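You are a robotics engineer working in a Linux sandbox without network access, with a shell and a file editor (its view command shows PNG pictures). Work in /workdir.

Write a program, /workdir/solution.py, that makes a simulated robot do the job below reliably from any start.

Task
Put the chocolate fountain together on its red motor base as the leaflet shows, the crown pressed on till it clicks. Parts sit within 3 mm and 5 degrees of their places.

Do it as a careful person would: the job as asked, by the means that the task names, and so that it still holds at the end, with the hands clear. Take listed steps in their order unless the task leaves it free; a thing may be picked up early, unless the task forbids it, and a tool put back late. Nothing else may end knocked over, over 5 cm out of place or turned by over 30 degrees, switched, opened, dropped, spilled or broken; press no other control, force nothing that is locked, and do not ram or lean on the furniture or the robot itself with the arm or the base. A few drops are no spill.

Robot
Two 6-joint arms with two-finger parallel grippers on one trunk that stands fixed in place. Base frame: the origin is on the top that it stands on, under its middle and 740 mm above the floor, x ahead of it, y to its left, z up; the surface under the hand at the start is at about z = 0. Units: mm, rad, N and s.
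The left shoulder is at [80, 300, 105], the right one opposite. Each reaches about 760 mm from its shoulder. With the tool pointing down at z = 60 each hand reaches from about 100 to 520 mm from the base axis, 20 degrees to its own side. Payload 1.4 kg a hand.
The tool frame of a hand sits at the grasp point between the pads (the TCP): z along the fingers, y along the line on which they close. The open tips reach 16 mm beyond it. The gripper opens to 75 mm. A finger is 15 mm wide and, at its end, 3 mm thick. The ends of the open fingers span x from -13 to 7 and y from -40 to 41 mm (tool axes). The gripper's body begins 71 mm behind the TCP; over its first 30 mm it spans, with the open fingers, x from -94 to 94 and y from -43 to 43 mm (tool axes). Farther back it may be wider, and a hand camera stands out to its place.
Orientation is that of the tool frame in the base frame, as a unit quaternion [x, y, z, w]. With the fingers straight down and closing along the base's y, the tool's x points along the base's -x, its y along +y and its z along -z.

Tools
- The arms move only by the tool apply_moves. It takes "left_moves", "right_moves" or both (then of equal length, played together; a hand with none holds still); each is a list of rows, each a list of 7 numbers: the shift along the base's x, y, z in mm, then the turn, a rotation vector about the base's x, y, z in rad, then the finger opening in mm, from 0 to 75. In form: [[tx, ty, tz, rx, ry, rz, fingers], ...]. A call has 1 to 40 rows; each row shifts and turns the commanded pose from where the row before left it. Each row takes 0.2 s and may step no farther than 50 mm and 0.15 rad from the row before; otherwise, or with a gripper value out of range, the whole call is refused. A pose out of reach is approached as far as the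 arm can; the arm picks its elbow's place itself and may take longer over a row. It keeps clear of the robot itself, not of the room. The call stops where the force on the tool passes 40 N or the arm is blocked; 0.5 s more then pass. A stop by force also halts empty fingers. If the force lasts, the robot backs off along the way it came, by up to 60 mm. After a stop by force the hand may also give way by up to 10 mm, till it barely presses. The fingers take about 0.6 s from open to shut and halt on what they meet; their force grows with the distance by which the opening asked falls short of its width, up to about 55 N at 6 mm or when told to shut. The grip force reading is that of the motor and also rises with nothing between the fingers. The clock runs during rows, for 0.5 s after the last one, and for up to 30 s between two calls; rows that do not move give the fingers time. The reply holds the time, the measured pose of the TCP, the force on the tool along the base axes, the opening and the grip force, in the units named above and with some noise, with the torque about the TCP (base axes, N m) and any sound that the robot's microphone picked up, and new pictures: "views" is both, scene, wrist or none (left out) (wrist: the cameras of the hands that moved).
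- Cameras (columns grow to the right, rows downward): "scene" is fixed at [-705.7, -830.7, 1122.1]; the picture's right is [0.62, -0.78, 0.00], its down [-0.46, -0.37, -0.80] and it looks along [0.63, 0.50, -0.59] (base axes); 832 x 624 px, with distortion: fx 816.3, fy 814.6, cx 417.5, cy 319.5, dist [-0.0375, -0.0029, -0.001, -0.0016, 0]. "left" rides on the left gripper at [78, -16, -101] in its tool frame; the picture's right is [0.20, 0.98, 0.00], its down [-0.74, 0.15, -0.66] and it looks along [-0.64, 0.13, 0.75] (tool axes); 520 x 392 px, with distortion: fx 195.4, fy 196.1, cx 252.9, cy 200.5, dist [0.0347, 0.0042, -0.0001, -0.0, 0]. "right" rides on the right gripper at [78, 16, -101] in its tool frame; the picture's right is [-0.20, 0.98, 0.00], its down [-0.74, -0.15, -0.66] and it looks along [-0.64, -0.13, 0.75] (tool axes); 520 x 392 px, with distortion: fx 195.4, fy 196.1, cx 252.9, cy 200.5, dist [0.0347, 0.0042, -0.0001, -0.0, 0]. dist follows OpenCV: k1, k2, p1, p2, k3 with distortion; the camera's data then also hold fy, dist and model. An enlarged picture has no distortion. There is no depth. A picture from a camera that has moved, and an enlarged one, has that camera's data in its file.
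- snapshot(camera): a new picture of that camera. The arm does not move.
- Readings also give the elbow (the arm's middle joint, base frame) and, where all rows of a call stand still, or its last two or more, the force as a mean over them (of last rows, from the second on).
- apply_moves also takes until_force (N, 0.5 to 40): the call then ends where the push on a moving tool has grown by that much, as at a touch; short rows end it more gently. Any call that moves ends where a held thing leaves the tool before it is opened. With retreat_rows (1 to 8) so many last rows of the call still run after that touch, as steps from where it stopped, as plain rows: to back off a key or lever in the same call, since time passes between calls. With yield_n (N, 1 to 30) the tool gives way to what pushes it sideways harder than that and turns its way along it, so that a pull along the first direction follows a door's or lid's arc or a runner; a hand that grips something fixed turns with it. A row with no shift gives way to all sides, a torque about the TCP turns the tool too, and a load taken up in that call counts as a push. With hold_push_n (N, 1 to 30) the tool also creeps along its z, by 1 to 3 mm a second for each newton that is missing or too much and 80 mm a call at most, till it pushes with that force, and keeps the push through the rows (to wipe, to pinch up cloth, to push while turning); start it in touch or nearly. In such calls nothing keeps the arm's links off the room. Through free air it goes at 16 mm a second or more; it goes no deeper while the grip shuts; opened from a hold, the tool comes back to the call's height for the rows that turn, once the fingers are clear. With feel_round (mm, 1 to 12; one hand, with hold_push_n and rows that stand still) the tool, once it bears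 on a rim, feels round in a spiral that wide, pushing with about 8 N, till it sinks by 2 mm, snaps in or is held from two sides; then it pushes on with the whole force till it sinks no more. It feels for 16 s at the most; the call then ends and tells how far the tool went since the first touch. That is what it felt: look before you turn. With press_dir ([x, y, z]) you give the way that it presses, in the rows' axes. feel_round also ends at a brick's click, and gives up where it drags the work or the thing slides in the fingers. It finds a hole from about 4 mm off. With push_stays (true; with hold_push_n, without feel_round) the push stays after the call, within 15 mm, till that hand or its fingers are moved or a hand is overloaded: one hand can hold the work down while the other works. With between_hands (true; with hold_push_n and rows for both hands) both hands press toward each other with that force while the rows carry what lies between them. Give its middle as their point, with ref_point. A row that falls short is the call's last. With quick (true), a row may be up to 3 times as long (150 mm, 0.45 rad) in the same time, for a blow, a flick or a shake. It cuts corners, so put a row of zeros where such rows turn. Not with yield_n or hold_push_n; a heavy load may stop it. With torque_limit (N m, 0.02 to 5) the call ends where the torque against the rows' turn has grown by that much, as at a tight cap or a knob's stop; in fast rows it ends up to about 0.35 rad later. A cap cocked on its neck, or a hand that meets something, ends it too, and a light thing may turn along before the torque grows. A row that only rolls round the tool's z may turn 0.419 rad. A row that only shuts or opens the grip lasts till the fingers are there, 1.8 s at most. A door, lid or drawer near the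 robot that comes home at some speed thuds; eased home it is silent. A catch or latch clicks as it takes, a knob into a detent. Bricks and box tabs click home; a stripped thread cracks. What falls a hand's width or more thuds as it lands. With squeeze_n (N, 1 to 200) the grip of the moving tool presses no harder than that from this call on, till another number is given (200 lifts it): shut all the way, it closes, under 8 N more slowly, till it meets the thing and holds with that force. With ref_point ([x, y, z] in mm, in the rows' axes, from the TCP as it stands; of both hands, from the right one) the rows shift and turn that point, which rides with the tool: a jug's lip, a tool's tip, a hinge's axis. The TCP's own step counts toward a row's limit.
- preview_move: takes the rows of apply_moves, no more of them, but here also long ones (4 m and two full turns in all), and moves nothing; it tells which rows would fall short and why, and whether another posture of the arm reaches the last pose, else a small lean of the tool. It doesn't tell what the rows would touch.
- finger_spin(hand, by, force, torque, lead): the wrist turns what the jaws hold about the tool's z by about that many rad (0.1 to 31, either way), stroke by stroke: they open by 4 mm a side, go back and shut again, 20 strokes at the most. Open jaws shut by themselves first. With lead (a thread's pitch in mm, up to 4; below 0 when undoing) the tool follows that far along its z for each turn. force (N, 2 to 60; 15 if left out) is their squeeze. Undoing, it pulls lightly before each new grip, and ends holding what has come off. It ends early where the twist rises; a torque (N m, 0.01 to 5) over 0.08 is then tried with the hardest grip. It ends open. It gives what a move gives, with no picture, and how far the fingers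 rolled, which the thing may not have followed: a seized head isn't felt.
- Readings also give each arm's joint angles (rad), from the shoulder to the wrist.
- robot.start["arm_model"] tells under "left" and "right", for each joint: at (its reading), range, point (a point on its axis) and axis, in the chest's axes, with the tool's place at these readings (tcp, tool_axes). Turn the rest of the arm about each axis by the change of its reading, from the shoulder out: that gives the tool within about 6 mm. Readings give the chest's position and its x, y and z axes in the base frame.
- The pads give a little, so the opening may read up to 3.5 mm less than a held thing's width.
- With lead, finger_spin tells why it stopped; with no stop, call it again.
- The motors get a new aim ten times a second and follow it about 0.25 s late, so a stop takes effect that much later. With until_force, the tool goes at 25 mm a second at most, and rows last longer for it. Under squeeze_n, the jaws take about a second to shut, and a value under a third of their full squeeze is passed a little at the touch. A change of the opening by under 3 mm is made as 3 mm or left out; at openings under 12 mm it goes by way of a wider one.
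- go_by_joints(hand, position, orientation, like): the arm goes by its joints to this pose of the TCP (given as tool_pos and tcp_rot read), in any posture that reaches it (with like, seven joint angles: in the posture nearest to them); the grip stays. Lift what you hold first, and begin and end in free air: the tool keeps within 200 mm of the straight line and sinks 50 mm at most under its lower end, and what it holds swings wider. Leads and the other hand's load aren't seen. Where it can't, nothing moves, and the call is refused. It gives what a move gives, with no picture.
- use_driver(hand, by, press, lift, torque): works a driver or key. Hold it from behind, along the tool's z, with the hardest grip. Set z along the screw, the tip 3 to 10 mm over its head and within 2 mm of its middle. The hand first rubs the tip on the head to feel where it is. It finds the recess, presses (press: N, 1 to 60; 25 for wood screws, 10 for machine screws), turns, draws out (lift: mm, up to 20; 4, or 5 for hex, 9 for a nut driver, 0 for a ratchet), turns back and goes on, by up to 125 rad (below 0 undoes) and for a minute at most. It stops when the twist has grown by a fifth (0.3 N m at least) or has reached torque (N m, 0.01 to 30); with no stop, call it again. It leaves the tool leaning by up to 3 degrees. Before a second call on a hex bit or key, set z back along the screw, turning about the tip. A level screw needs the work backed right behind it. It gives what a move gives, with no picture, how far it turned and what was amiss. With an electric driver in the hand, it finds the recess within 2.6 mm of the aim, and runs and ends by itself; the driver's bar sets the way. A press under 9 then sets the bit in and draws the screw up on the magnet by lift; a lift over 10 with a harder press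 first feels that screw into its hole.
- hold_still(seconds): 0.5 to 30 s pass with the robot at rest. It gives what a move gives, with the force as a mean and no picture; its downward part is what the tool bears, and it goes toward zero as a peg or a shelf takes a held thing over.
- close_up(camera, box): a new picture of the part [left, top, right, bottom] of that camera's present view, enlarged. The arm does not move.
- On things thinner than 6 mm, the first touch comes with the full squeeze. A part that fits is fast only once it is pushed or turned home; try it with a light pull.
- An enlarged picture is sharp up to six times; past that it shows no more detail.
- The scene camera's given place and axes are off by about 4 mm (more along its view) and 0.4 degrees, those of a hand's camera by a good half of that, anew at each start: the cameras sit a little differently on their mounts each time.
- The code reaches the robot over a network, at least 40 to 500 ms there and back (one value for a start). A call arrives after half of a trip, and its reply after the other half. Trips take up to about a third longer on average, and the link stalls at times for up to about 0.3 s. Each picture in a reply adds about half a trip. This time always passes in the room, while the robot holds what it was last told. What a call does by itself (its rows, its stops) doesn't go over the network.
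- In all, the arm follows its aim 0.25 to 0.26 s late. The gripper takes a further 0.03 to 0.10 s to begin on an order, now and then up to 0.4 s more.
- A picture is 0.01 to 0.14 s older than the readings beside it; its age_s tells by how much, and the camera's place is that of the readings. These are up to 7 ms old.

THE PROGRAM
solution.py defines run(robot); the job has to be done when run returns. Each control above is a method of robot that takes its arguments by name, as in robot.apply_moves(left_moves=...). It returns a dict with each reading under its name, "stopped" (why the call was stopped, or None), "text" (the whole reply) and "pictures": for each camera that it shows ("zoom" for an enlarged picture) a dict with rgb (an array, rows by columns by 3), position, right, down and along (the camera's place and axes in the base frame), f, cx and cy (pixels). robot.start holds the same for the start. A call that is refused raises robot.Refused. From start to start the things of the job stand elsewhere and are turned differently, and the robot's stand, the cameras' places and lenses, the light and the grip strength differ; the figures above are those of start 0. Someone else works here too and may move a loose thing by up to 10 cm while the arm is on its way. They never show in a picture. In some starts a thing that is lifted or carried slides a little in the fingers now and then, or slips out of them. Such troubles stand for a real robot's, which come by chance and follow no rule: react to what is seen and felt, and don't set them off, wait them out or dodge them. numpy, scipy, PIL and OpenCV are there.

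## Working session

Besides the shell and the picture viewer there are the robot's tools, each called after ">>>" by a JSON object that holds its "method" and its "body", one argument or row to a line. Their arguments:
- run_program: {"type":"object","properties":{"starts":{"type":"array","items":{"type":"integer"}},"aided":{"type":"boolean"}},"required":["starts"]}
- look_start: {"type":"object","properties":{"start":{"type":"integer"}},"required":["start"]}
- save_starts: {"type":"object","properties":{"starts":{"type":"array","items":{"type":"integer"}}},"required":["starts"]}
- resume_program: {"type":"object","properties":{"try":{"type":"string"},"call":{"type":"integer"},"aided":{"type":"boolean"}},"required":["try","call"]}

Start 0 reads:
clock: 0.0
left_tool_pos: [397.0, 294.3, 117.3]
left_tcp_rot: [-0.001, 1.0, -0.006, -0.003]
left_wrist_force: [-0.6, 0.2, 0.0]
left_ft_torque: [0.0, 0.02, 0.0]
left_opening: 75.0
left_grip_force: 0.1
left_joint angles: [0.009, 0.433, 0.0, 1.328, 1.388, 1.557, 0.01]
left_elbow: [190.9, 299.1, 345.0]
right_tool_pos: [398.7, -293.8, 120.5]
right_tcp_rot: [0.005, 1.0, 0.005, -0.01]
right_wrist_force: [0.2, -0.4, -0.7]
right_ft_torque: [0.01, 0.01, 0.0]
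right_opening: 75.0
right_grip_force: 0.1
right_joint angles: [0.009, 0.454, 0.0, 1.286, 1.421, 1.559, 0.021]
right_elbow: [196.2, -298.9, 341.9]
chest position: [0.1, -0.1, 105.1]
chest axes: [[1.0, 0.0, 0.0], [0.0, 1.0, 0.0], [0.0, 0.0, 1.0]]
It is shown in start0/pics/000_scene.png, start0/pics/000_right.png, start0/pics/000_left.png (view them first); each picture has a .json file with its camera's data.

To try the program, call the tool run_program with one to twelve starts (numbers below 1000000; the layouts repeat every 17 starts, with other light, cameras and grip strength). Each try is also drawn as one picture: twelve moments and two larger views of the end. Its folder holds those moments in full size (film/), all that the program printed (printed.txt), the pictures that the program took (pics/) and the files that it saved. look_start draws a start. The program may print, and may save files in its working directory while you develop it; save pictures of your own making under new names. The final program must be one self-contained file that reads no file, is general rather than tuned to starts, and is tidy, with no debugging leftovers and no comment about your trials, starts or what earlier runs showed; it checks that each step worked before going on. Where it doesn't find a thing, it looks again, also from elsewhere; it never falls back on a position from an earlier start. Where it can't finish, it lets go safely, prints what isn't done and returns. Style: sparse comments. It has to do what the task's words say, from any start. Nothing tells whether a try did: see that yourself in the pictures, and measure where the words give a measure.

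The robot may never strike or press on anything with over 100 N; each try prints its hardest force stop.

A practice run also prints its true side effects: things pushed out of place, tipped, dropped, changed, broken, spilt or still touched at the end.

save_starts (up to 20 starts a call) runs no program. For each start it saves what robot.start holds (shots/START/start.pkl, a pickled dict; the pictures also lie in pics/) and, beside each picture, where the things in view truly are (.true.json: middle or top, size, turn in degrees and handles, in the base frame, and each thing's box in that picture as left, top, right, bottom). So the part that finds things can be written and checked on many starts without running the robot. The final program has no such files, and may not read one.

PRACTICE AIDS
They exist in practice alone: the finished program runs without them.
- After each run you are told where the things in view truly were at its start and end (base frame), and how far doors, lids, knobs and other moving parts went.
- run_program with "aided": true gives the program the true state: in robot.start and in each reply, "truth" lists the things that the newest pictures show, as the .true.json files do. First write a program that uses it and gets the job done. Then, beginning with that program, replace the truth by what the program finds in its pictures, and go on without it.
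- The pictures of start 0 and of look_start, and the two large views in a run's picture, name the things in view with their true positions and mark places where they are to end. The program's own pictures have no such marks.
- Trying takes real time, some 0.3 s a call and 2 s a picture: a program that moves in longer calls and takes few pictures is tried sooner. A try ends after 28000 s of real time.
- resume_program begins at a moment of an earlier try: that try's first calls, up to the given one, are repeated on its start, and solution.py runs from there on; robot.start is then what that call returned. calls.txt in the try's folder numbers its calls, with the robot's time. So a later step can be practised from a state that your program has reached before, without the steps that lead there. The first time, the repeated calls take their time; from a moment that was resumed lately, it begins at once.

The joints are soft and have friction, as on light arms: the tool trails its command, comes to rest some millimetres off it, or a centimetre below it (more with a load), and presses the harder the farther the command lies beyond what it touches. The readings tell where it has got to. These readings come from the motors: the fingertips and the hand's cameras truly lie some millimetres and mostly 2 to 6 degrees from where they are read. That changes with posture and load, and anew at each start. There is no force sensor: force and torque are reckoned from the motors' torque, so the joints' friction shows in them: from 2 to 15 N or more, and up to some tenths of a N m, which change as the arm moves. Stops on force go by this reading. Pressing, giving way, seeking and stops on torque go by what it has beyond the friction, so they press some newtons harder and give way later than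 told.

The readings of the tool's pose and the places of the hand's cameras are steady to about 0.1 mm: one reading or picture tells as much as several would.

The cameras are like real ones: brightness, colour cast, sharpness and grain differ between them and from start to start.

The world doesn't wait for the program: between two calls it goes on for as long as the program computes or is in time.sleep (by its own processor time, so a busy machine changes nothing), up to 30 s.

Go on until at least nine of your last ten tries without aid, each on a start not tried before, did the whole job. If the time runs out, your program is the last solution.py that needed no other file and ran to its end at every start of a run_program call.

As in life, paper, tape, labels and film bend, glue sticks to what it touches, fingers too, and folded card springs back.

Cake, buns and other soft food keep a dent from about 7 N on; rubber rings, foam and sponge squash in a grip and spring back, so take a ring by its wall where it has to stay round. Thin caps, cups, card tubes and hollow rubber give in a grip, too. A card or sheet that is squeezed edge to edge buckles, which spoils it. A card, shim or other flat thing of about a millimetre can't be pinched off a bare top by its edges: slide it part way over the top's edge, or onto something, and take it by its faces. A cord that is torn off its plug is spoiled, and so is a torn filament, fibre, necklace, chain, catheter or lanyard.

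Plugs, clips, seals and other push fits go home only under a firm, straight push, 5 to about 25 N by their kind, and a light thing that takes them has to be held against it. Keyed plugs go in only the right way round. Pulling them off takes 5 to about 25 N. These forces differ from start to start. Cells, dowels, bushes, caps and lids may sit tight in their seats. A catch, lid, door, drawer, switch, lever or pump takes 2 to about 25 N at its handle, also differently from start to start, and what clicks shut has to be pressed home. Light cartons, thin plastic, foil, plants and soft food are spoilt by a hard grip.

```bash
cd /workdir; ls -laR . | head -50; cat start0/pics/*.json; nproc; python -V; pip list 2>/dev/null
```

```text
.:
total 16
drwxr-xr-x  4 agent agent 4096 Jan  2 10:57 .
drwxr-xr-x 22 root  root  4096 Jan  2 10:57 ..
drwxr-xr-x  2 agent agent 4096 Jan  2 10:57 pics
drwxr-xr-x  3 agent agent 4096 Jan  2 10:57 start0

./pics:
total 8
drwxr-xr-x 2 agent agent 4096 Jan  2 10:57 .
drwxr-xr-x 4 agent agent 4096 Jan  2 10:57 ..

./start0:
total 12
drwxr-xr-x 3 agent agent 4096 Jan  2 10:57 .
drwxr-xr-x 4 agent agent 4096 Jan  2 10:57 ..
drwxr-xr-x 2 agent agent 4096 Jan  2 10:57 pics

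./start0/pics:
total 1368
drwxr-xr-x 2 agent agent   4096 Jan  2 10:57 .
drwxr-xr-x 3 agent agent   4096 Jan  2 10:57 ..
-rw-r--r-- 1 agent agent    272 Jan  1  1970 000_left.json
-rw-r--r-- 1 agent agent 260044 Jan  1  1970 000_left.png
-rw-r--r-- 1 agent agent    273 Jan  1  1970 000_right.json
-rw-r--r-- 1 agent agent 282031 Jan  1  1970 000_right.png
-rw-r--r-- 1 agent agent    278 Jan  1  1970 000_scene.json
-rw-r--r-- 1 agent agent 834140 Jan  1  1970 000_scene.png
{"position": [321.3, 278.9, 218.0], "right": [-0.2048, 0.9787, -0.0109], "down": [0.7431, 0.1627, 0.6492], "along": [0.6371, 0.1249, -0.7607], "f": 195.4, "cx": 252.9, "cy": 200.5, "fy": 196.1, "dist": [0.0347, 0.0042, -0.0001, -0.0, 0], "model": "radial", "age_s": 0.125}{"position": [323.3, -278.4, 223.8], "right": [0.2148, 0.9766, 0.0073], "down": [0.7502, -0.1697, 0.6391], "along": [0.6254, -0.1318, -0.7691], "f": 195.4, "cx": 252.9, "cy": 200.5, "fy": 196.1, "dist": [0.0347, 0.0042, -0.0001, -0.0, 0], "model": "radial", "age_s": 0.113}{"position": [-705.7, -830.7, 1122.1], "right": [0.6216, -0.7833, 0.0], "down": [-0.4649, -0.3689, -0.8049], "along": [0.6304, 0.5003, -0.5935], "f": 816.3, "cx": 417.5, "cy": 319.5, "fy": 814.6, "dist": [-0.0375, -0.0029, -0.001, -0.0016, 0], "model": "radial", "age_s": 0.126}2
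Python 3.13.15
```

View /workdir/start0/pics/000_scene.png

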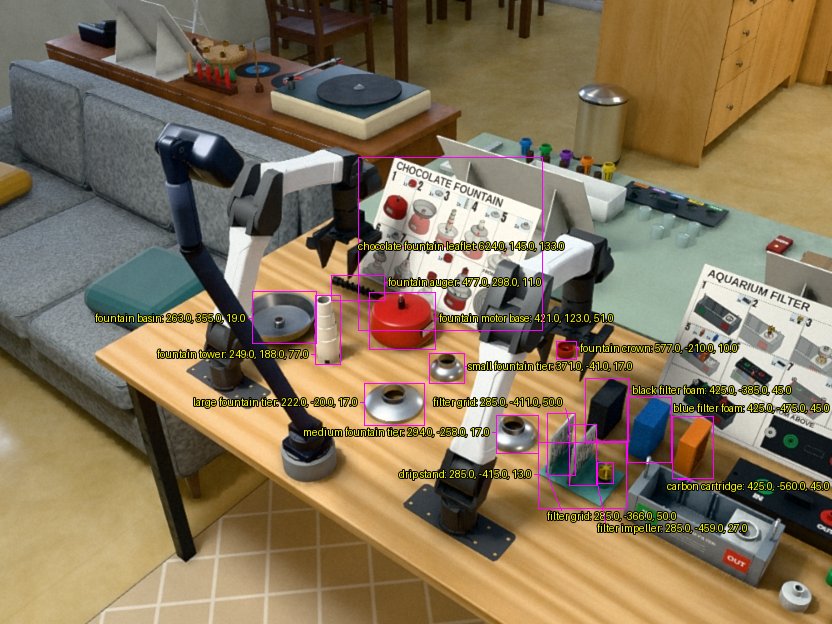

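View /workdir/start0/pics/000_right.png

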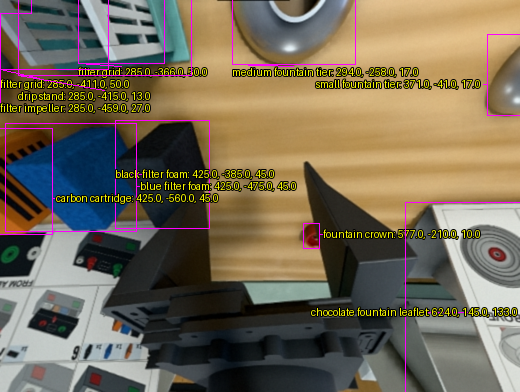

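View /workdir/start0/pics/000_left.png

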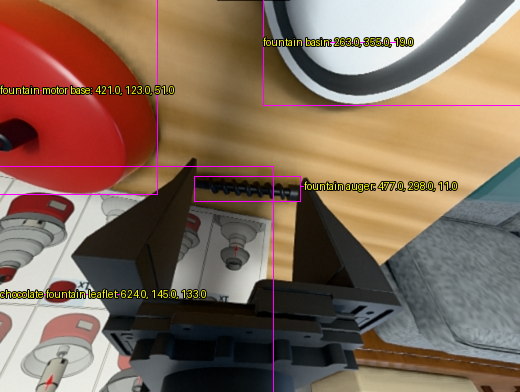

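>>> {"method": "save_starts", "body": {
  "starts": [0,1,2,3,4,5,6,7,8,9,10,11,12,13,14,15,16]
}}

```text
shots/0: start.pkl, pics/000_scene.true.json, pics/000_right.true.json, pics/000_left.true.json
shots/1: start.pkl, pics/000_scene.true.json, pics/000_right.true.json, pics/000_left.true.json
shots/2: start.pkl, pics/000_scene.true.json, pics/000_right.true.json, pics/000_left.true.json
shots/3: start.pkl, pics/000_scene.true.json, pics/000_right.true.json, pics/000_left.true.json
shots/4: start.pkl, pics/000_scene.true.json, pics/000_right.true.json, pics/000_left.true.json
shots/5: start.pkl, pics/000_scene.true.json, pics/000_right.true.json, pics/000_left.true.json
shots/6: start.pkl, pics/000_scene.true.json, pics/000_right.true.json, pics/000_left.true.json
shots/7: start.pkl, pics/000_scene.true.json, pics/000_right.true.json, pics/000_left.true.json
shots/8: start.pkl, pics/000_scene.true.json, pics/000_right.true.json, pics/000_left.true.json
shots/9: start.pkl, pics/000_scene.true.json, pics/000_right.true.json, pics/000_left.true.json
shots/10: start.pkl, pics/000_scene.true.json, pics/000_right.true.json, pics/000_left.true.json
shots/11: start.pkl, pics/000_scene.true.json, pics/000_right.true.json, pics/000_left.true.json
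shots/12: start.pkl, pics/000_scene.true.json, pics/000_right.true.json, pics/000_left.true.json
shots/13: start.pkl, pics/000_scene.true.json, pics/000_right.true.json, pics/000_left.true.json
shots/14: start.pkl, pics/000_scene.true.json, pics/000_right.true.json, pics/000_left.true.json
shots/15: start.pkl, pics/000_scene.true.json, pics/000_right.true.json, pics/000_left.true.json
shots/16: start.pkl, pics/000_scene.true.json, pics/000_right.true.json, pics/000_left.true.json
```

```bash
cd /workdir; cat > solution.py <<'EOF'
import numpy as np
from PIL import Image
def run(robot):
    print(robot.start.keys())
    print(robot.start["text"])
    print(robot.start["arm_model"])
    print(robot.start.get("truth"))
    r = robot.close_up(camera="scene", box=[355,150,555,300])
    print(r.keys(), r["text"])
    print({k:(v if k!='rgb' else v.shape) for k,v in r["pictures"]["zoom"].items()})
    r = robot.close_up(camera="scene", box=[360,150,480,240])
    r = robot.close_up(camera="scene", box=[440,180,560,270])
    r = robot.close_up(camera="scene", box=[360,220,480,310])
    r = robot.close_up(camera="scene", box=[240,270,380,375])
    r = robot.close_up(camera="scene", box=[350,280,490,385])
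    r = robot.close_up(camera="scene", box=[350,345,490,450])
    r = robot.close_up(camera="scene", box=[470,330,630,460])
    print(dir(robot))
EOF
```

```text
(no output)
```

>>> {"method": "run_program", "body": {
  "starts": [0],
  "aided": true
}}

```text
start 0: the program ran to its end; ended at 3 s after 8 calls; force stops 0; side effects: none; picture: runs/002_start0/film.png
truly, at the start (base frame, mm): fountain motor base middle [421.0, 123.0, 51.0], turned 3.0 degrees; fountain basin middle [263.0, 355.0, 19.0], turned 56.0 degrees; fountain tower middle [249.0, 188.0, 77.0], turned 126.0 degrees; large fountain tier middle [222.0, -20.0, 17.0], turned 34.0 degrees; medium fountain tier middle [294.0, -258.0, 17.0], turned 140.0 degrees; small fountain tier middle [371.0, -41.0, 17.0], turned 116.0 degrees; fountain auger middle [477.0, 298.0, 11.0], turned 7.0 degrees; fountain crown middle [577.0, -210.0, 10.0], turned 4.0 degrees; black filter foam middle [425.0, -385.0, 45.0], turned -90.0 degrees; filter grid middle [285.0, -366.0, 50.0], turned -90.0 degrees; filter grid middle [285.0, -411.0, 50.0], turned -90.0 degrees; drip stand middle [285.0, -415.0, 13.0], turned -90.0 degrees; blue filter foam middle [425.0, -475.0, 45.0], turned -90.0 degrees; filter impeller middle [285.0, -459.0, 27.0], turned -90.0 degrees; chocolate fountain leaflet middle [624.0, 145.0, 133.0], turned -91.0 degrees; carbon cartridge middle [425.0, -560.0, 45.0], turned -90.0 degrees
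truly, at the end (base frame, mm): fountain motor base middle [421.0, 123.0, 51.0], turned 3.0 degrees; fountain basin middle [263.0, 355.0, 19.0], turned 56.0 degrees; fountain tower middle [249.0, 188.0, 77.0], turned 126.0 degrees; large fountain tier middle [222.0, -20.0, 17.0], turned 34.0 degrees; medium fountain tier middle [294.0, -258.0, 17.0], turned 140.0 degrees; small fountain tier middle [371.0, -41.0, 17.0], turned 116.0 degrees; fountain auger middle [477.0, 298.0, 11.0], turned 7.0 degrees; fountain crown middle [577.0, -210.0, 10.0], turned 4.0 degrees; black filter foam middle [425.0, -385.0, 45.0], turned -90.0 degrees; filter grid middle [285.0, -366.0, 50.0], turned -90.0 degrees; filter grid middle [285.0, -411.0, 50.0], turned -90.0 degrees; drip stand middle [285.0, -415.0, 13.0], turned -90.0 degrees; blue filter foam middle [425.0, -475.0, 45.0], turned -90.0 degrees; filter impeller middle [285.0, -459.0, 27.0], turned -90.0 degrees; chocolate fountain leaflet middle [624.0, 145.0, 133.0], turned -91.0 degrees; carbon cartridge middle [425.0, -560.0, 45.0], turned -90.0 degrees
40.0, 'tilt': 0, 'foot_top_z': [0.0, 33.0]}, {'name': 'small fountain tier', 'centre': [371.0, -41.0, 17.0], 'size': [76.0, 76.0, 33.0], 'yaw': 116.0, 'tilt': 0, 'foot_top_z': [0.0, 33.0]}, {'name': 'fountain auger', 'centre': [477.0, 298.0, 11.0], 'size': [23.0, 22.0, 160.0], 'yaw': 7.0, 'tilt': 90, 'foot_top_z': [-4.0, 25.0]}, {'name': 'fountain crown', 'centre': [577.0, -210.0, 10.0], 'size': [40.0, 40.0, 20.0], 'yaw': 4.0, 'tilt': 0, 'foot_top_z': [0.0, 20.0]}, {'name': 'black filter foam', 'centre': [425.0, -385.0, 45.0], 'size': [39.0, 79.0, 90.0], 'yaw': -90.0, 'tilt': 0, 'foot_top_z': [0.0, 90.0]}, {'name': 'filter grid', 'centre': [285.0, -366.0, 50.0], 'size':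 [4.0, 80.0, 90.0], 'yaw': -90.0, 'tilt': 2, 'foot_top_z': [5.0, 95.0]}, {'name': 'filter grid', 'centre': [285.0, -411.0, 50.0], 'size': [4.0, 80.0, 90.0], 'yaw': -90.0, 'tilt': 2, 'foot_top_z': [5.0, 95.0]}, {'name': 'drip stand', 'centre': [285.0, -415.0, 13.0], 'size': [130.0, 96.0, 26.0], 'yaw': -90.0, 'tilt': 0, 'foot_top_z': [0.0, 26.0]}, {'name': 'blue filter foam', 'centre': [425.0, -475.0, 45.0], 'size': [39.0, 79.0, 90.0], 'yaw': -90.0, 'tilt': 0, 'foot_top_z': [0.0, 90.0]}, {'name': 'filter impeller', 'centre': [285.0, -459.0, 27.0], 'size': [29.0, 29.0, 43.0], 'yaw': -90.0, 'tilt': 0, 'foot_top_z': [5.0, 48.0]}, {'name': 'chocolate fountain leaflet', 'centre': [624.0, 145.0, 133.0], 'size': [420.0, 193.0, 265.0], 'yaw': -91.0, 'tilt': 0, 'foot_top_z': [0.0, 265.0]}, {'name': 'carbon cartridge', 'centre': [425.0, -560.0, 45.0], 'size': [31.0, 79.0, 90.0], 'yaw': -90.0, 'tilt': 0, 'foot_top_z': [0.0, 90.0]}]
dict_keys(['stopped', 'text', '4.15 times; it has an f, cx and cy of its own', 'truth', 'pictures']) 4.15 times; it has an f, cx and cy of its own
{'position': array([-705.7, -830.7, 1122.1]), 'right': array([ 0.6216, -0.7833,  0.    ]), 'down': array([-0.4649, -0.3689, -0.8049]), 'along': array([ 0.6304,  0.5003, -0.5935]), 'f': 3387.2, 'cx': 259.3, 'cy': 707.2, 'age_s': 0.133, 'rgb': (627, 832, 3)}
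['Refused', '__class__', '__copy__', '__deepcopy__', '__delattr__', '__dict__', '__dir__', '__doc__', '__eq__', '__firstlineno__', '__format__', '__ge__', '__getattr__', '__getattribute__', '__getstate__', '__gt__', '__hash__', '__init__', '__init_subclass__', '__le__', '__lt__', '__module__', '__ne__', '__new__', '__reduce__', '__reduce_ex__', '__repr__', '__setattr__', '__sizeof__', '__static_attributes__', '__str__', '__subclasshook__', '__weakref__', '_answer', '_n', 'start']
```

```bash
cd /workdir; ls -R runs | head -50; cat runs/002_start0/printed.txt | head -c 7000; echo; cat shots/0/pics/000_scene.true.json; ls shots/0/pics
```

```text
runs:
002_start0

runs/002_start0:
calls.txt
film
film.png
pics
printed.txt
solution.py

runs/002_start0/film:
00_0s.png
01_0s.png
02_0s.png
03_0s.png
04_0s.png
05_0s.png
06_3s.png
07_3s.png
08_3s.png
09_3s.png
10_3s.png
11_3s.png

runs/002_start0/pics:
000_left.json
000_left.png
000_right.json
000_right.png
000_scene.json
000_scene.png
001_zoom.json
001_zoom.png
002_zoom.json
002_zoom.png
003_zoom.json
003_zoom.png
004_zoom.json
004_zoom.png
005_zoom.json
005_zoom.png
006_zoom.json
006_zoom.png
007_zoom.json
007_zoom.png
008_zoom.json
008_zoom.png
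dict_keys(['stopped', 'text', 'clock', 'left_tool_pos', 'left_tcp_rot', 'left_wrist_force', 'left_ft_torque', 'left_opening', 'left_grip_force', 'left_joint angles', 'left_elbow', 'right_tool_pos', 'right_tcp_rot', 'right_wrist_force', 'right_ft_torque', 'right_opening', 'right_grip_force', 'right_joint angles', 'right_elbow', 'chest position', 'chest axes', 'truth', 'pictures', 'arm_model'])
clock: 0.0
left_tool_pos: [397.0, 294.3, 117.3]
left_tcp_rot: [-0.001, 1.0, -0.006, -0.003]
left_wrist_force: [-0.6, 0.2, 0.0]
left_ft_torque: [0.0, 0.02, 0.0]
left_opening: 75.0
left_grip_force: 0.1
left_joint angles: [0.009, 0.433, 0.0, 1.328, 1.388, 1.557, 0.01]
left_elbow: [190.9, 299.1, 345.0]
right_tool_pos: [398.7, -293.8, 120.5]
right_tcp_rot: [0.005, 1.0, 0.005, -0.01]
right_wrist_force: [0.2, -0.4, -0.7]
right_ft_torque: [0.01, 0.01, 0.0]
right_opening: 75.0
right_grip_force: 0.1
right_joint angles: [0.009, 0.454, 0.0, 1.286, 1.421, 1.559, 0.021]
right_elbow: [196.2, -298.9, 341.9]
chest position: [0.1, -0.1, 105.1]
chest axes: [[1.0, 0.0, 0.0], [0.0, 1.0, 0.0], [0.0, 0.0, 1.0]]
{'left': {'at': [0.0089, 0.43284, 0.0, 1.3282, 1.38684, 1.55771, 0.01117], 'range': [[-2.58309, 3.01942], [-1.53589, 2.05949], [0.0, 0.0], [0.03491, 3.05433], [-1.53589, 1.53589], [0.03491, 3.10669], [-2.05949, 2.05949]], 'point': [[60.0, 300.0, -40.9], [80.0, 299.8, 0.0], [80.0, 299.8, 0.0], [190.7, 298.8, 239.7], [442.6, 296.6, 252.3], [481.7, 296.3, 178.1], [442.0, 296.1, 143.0]], 'axis': [[0.0, 0.0, -1.0], [0.0089, 1.0, 0.0], [0.0, 0.0, 0.0], [0.0089, 1.0, 0.0], [0.0089, 1.0, 0.0], [0.9999, -0.0089, -0.0062], [0.0063, 0.0131, 0.9999]], 'slides': [False, False, False, False, False, False, False], 'tcp': [397.1, 294.3, 12.3], 'tool_axes': [[-1.0, -0.0023, 0.0064], [-0.0024, 0.9999, -0.013], [-0.0063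, -0.0131, -0.9999]]}, 'right': {'at': [0.00925, 0.45466, 0.0, 1.28666, 1.42, 1.55928, 0.02042], 'range': [[-2.58309, 3.01942], [-1.53589, 2.05949], [0.0, 0.0], [0.03491, 3.05433], [-1.53589, 1.53589], [0.03491, 3.10669], [-2.05949, 2.05949]], 'point': [[60.0, -300.0, -40.9], [80.0, -299.8, 0.0], [80.0, -299.8, 0.0], [195.9, -298.7, 237.2], [447.5, -296.4, 254.8], [485.6, -296.1, 180.0], [445.4, -296.0, 145.5]], 'axis': [[0.0, 0.0, 1.0], [-0.0092, 1.0, 0.0], [0.0, 0.0, 0.0], [-0.0092, 1.0, 0.0], [-0.0092, 1.0, 0.0], [-0.9998, -0.0092, 0.0196], [-0.0198, 0.0114, -0.9997]], 'slides': [False, False, False, False, False, False, False], 'tcp': [398.8, -294.0, 15.4], 'tool_axes': [[-0.9997, 0.0112, 0.0199], [0.0115, 0.9999, 0.0112], [-0.0198, 0.0114, -0.9997]]}}
[{'name': 'fountain motor base', 'centre': [421.0, 123.0, 51.0], 'size': [148.0, 148.0, 101.0], 'yaw': 3.0, 'tilt': 0, 'foot_top_z': [0.0, 101.0]}, {'name': 'fountain basin', 'centre': [263.0, 355.0, 19.0], 'size': [170.0, 170.0, 37.0], 'yaw': 56.0, 'tilt': 0, 'foot_top_z': [0.0, 37.0]}, {'name': 'fountain tower', 'centre': [249.0, 188.0, 77.0], 'size': [49.0, 49.0, 154.0], 'yaw': 126.0, 'tilt': 0, 'foot_top_z': [0.0, 154.0]}, {'name': 'large fountain tier', 'centre': [222.0, -20.0, 17.0], 'size': [120.0, 120.0, 33.0], 'yaw': 34.0, 'tilt': 0, 'foot_top_z': [0.0, 33.0]}, {'name': 'medium fountain tier', 'centre': [294.0, -258.0, 17.0], 'size': [98.0, 98.0, 33.0], 'yaw': 140.0, 'tilt': 0, 'foot_top_z': [0.0, 33.0]}, {'name': 'small fountain tier', 'centre': [371.0, -41.0, 17.0], 'size': [76.0, 76.0, 33.0], 'yaw': 116.0, 'tilt': 0, 'foot_top_z': [0.0, 33.0]}, {'name': 'fountain auger', 'centre': [477.0, 298.0, 11.0], 'size': [23.0, 22.0, 160.0], 'yaw': 7.0, 'tilt': 90, 'foot_top_z': [-4.0, 25.0]}, {'name': 'fountain crown',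 'centre': [577.0, -210.0, 10.0], 'size': [40.0, 40.0, 20.0], 'yaw': 4.0, 'tilt': 0, 'foot_top_z': [0.0, 20.0]}, {'name': 'black filter foam', 'centre': [425.0, -385.0, 45.0], 'size': [39.0, 79.0, 90.0], 'yaw': -90.0, 'tilt': 0, 'foot_top_z': [0.0, 90.0]}, {'name': 'filter grid', 'centre': [285.0, -366.0, 50.0], 'size': [4.0, 80.0, 90.0], 'yaw': -90.0, 'tilt': 2, 'foot_top_z': [5.0, 95.0]}, {'name': 'filter grid', 'centre': [285.0, -411.0, 50.0], 'size': [4.0, 80.0, 90.0], 'yaw': -90.0, 'tilt': 2, 'foot_top_z': [5.0, 95.0]}, {'name': 'drip stand', 'centre': [285.0, -415.0, 13.0], 'size': [130.0, 96.0, 26.0], 'yaw': -90.0, 'tilt': 0, 'foot_top_z': [0.0, 26.0]}, {'name': 'blue filter foam', 'centre': [425.0, -475.0, 45.0], 'size': [39.0, 79.0, 90.0], 'yaw': -90.0, 'tilt': 0, 'foot_top_z': [0.0, 90.0]}, {'name': 'filter impeller', 'centre': [285.0, -459.0, 27.0], 'size': [29.0, 29.0, 43.0], 'yaw': -90.0, 'tilt': 0, 'foot_top_z': [5.0, 48.0]}, {'name': 'chocolate fountain leaflet', 'centre': [624.0, 145.0, 133.0], 'size': [420.0, 193.0, 265.0], 'yaw': -91.0, 'tilt': 0, 'foot_top_z': [0.0, 265.0]}, {'name': 'carbon cartridge', 'centre': [425.0, -560.0, 45.0], 'size': [31.0, 79.0, 90.0], 'yaw': -90.0, 'tilt': 0, 'foot_top_z': [0.0, 90.0]}]
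dict_keys(['stopped', 'text', '4.15 times; it has an f, cx and cy of its own', 'truth', 'pictures']) 4.15 times; it has an f, cx and cy of its own
{'position': array([-705.7, -830.7, 1122.1]), 'right': array([ 0.6216, -0.7833,  0.    ]), 'down': array([-0.4649, -0.3689, -0.8049]), 'along': array([ 0.6304,  0.5003, -0.5935]), 'f': 3387.2, 'cx': 259.3, 'cy': 707.2, 'age_s': 0.133, 'rgb': (627, 832, 3)}
['Refused', '__class__', '__copy__', '__deepcopy__', '__delattr__', '__dict__', '__dir__', '__doc__', '__eq__', '__firstlineno__', '__format__', '__ge__', '__getattr__', '__getattribute__', '__getstate__', '__gt__', '__hash__', '__init__', '__init_subclass__', '__le__', '__lt__', '__module__', '__ne__', '__new__', '__reduce__', '__reduce_ex__', '__repr__', '__setattr__', '__sizeof__', '__static_attributes__', '__str__', '__subclasshook__', '__weakref__', '_answer', '_n', 'start']

{"time_s": 0.0, "things": [{"name": "fountain motor base", "centre": [421.0, 123.0, 51.0], "size": [148.0, 148.0, 101.0], "yaw": 3.0, "tilt": 0, "foot_top_z": [0.0, 101.0], "box": [369, 292, 435, 349]}, {"name": "fountain basin", "centre": [263.0, 355.0, 19.0], "size": [170.0, 170.0, 37.0], "yaw": 56.0, "tilt": 0, "foot_top_z": [0.0, 37.0], "box": [252, 291, 316, 343]}, {"name": "fountain tower", "centre": [249.0, 188.0, 77.0], "size": [49.0, 49.0, 154.0], "yaw": 126.0, "tilt": 0, "foot_top_z": [0.0, 154.0], "box": [315, 295, 340, 364]}, {"name": "large fountain tier", "centre": [222.0, -20.0, 17.0], "size": [120.0, 120.0, 33.0], "yaw": 34.0, "tilt": 0, "foot_top_z": [0.0, 33.0], "box": [364, 383, 424, 425]}, {"name": "medium fountain tier", "centre": [294.0, -258.0, 17.0], "size": [98.0, 98.0, 33.0], "yaw": 140.0, "tilt": 0, "foot_top_z": [0.0, 33.0], "box": [496, 415, 538, 453]}, {"name": "small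 fountain tier", "centre": [371.0, -41.0, 17.0], "size": [76.0, 76.0, 33.0], "yaw": 116.0, "tilt": 0, "foot_top_z": [0.0, 33.0], "box": [429, 353, 464, 383]}, {"name": "fountain auger", "centre": [477.0, 298.0, 11.0], "size": [23.0, 22.0, 160.0], "yaw": 7.0, "tilt": 90, "foot_top_z": [-4.0, 25.0], "box": [331, 275, 384, 300]}, {"name": "fountain crown", "centre": [577.0, -210.0, 10.0], "size": [40.0, 40.0, 20.0], "yaw": 4.0, "tilt": 0, "foot_top_z": [0.0, 20.0], "box": [556, 341, 576, 359]}, {"name": "black filter foam", "centre": [425.0, -385.0, 45.0], "size": [39.0, 79.0, 90.0], "yaw": -90.0, "tilt": 0, "foot_top_z": [0.0, 90.0], "box": [585, 378, 628, 441]}, {"name": "filter grid", "centre": [285.0, -366.0, 50.0], "size": [4.0, 80.0, 90.0], "yaw": -90.0, "tilt": 2, "foot_top_z": [5.0, 95.0], "box": [547, 413, 575, 475]}, {"name": "filter grid", "centre": [285.0, -411.0, 50.0], "size": [4.0, 80.0, 90.0], "yaw": -90.0, "tilt": 2, "foot_top_z": [5.0, 95.0], "box": [569, 424, 596, 485]}, {"name": "drip stand", "centre": [285.0, -415.0, 13.0], "size": [130.0, 96.0, 26.0], "yaw": -90.0, "tilt": 0, "foot_top_z": [0.0, 26.0], "box": [538, 442, 626, 508]}, {"name": "blue filter foam", "centre": [425.0, -475.0, 45.0], "size": [39.0, 79.0, 90.0], "yaw": -90.0, "tilt": 0, "foot_top_z": [0.0, 90.0], "box": [627, 397, 671, 462]}, {"name": "filter impeller", "centre": [285.0, -459.0, 27.0], "size": [29.0, 29.0, 43.0], "yaw": -90.0, "tilt": 0, "foot_top_z": [5.0, 48.0], "box": [597, 462, 613, 483]}, {"name": "chocolate fountain leaflet", "centre": [624.0, 145.0, 133.0], "size": [420.0, 193.0, 265.0], "yaw": -91.0, "tilt": 0, "foot_top_z": [0.0, 265.0], "box": [358, 157, 542, 330]}, {"name": "carbon cartridge", "centre": [425.0, -560.0, 45.0], "size": [31.0, 79.0, 90.0], "yaw": -90.0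, "tilt": 0, "foot_top_z": [0.0, 90.0], "box": [672, 416, 713, 478]}]}000_left.json
000_left.png
000_left.true.json
000_right.json
000_right.png
000_right.true.json
000_scene.json
000_scene.png
000_scene.true.json
```

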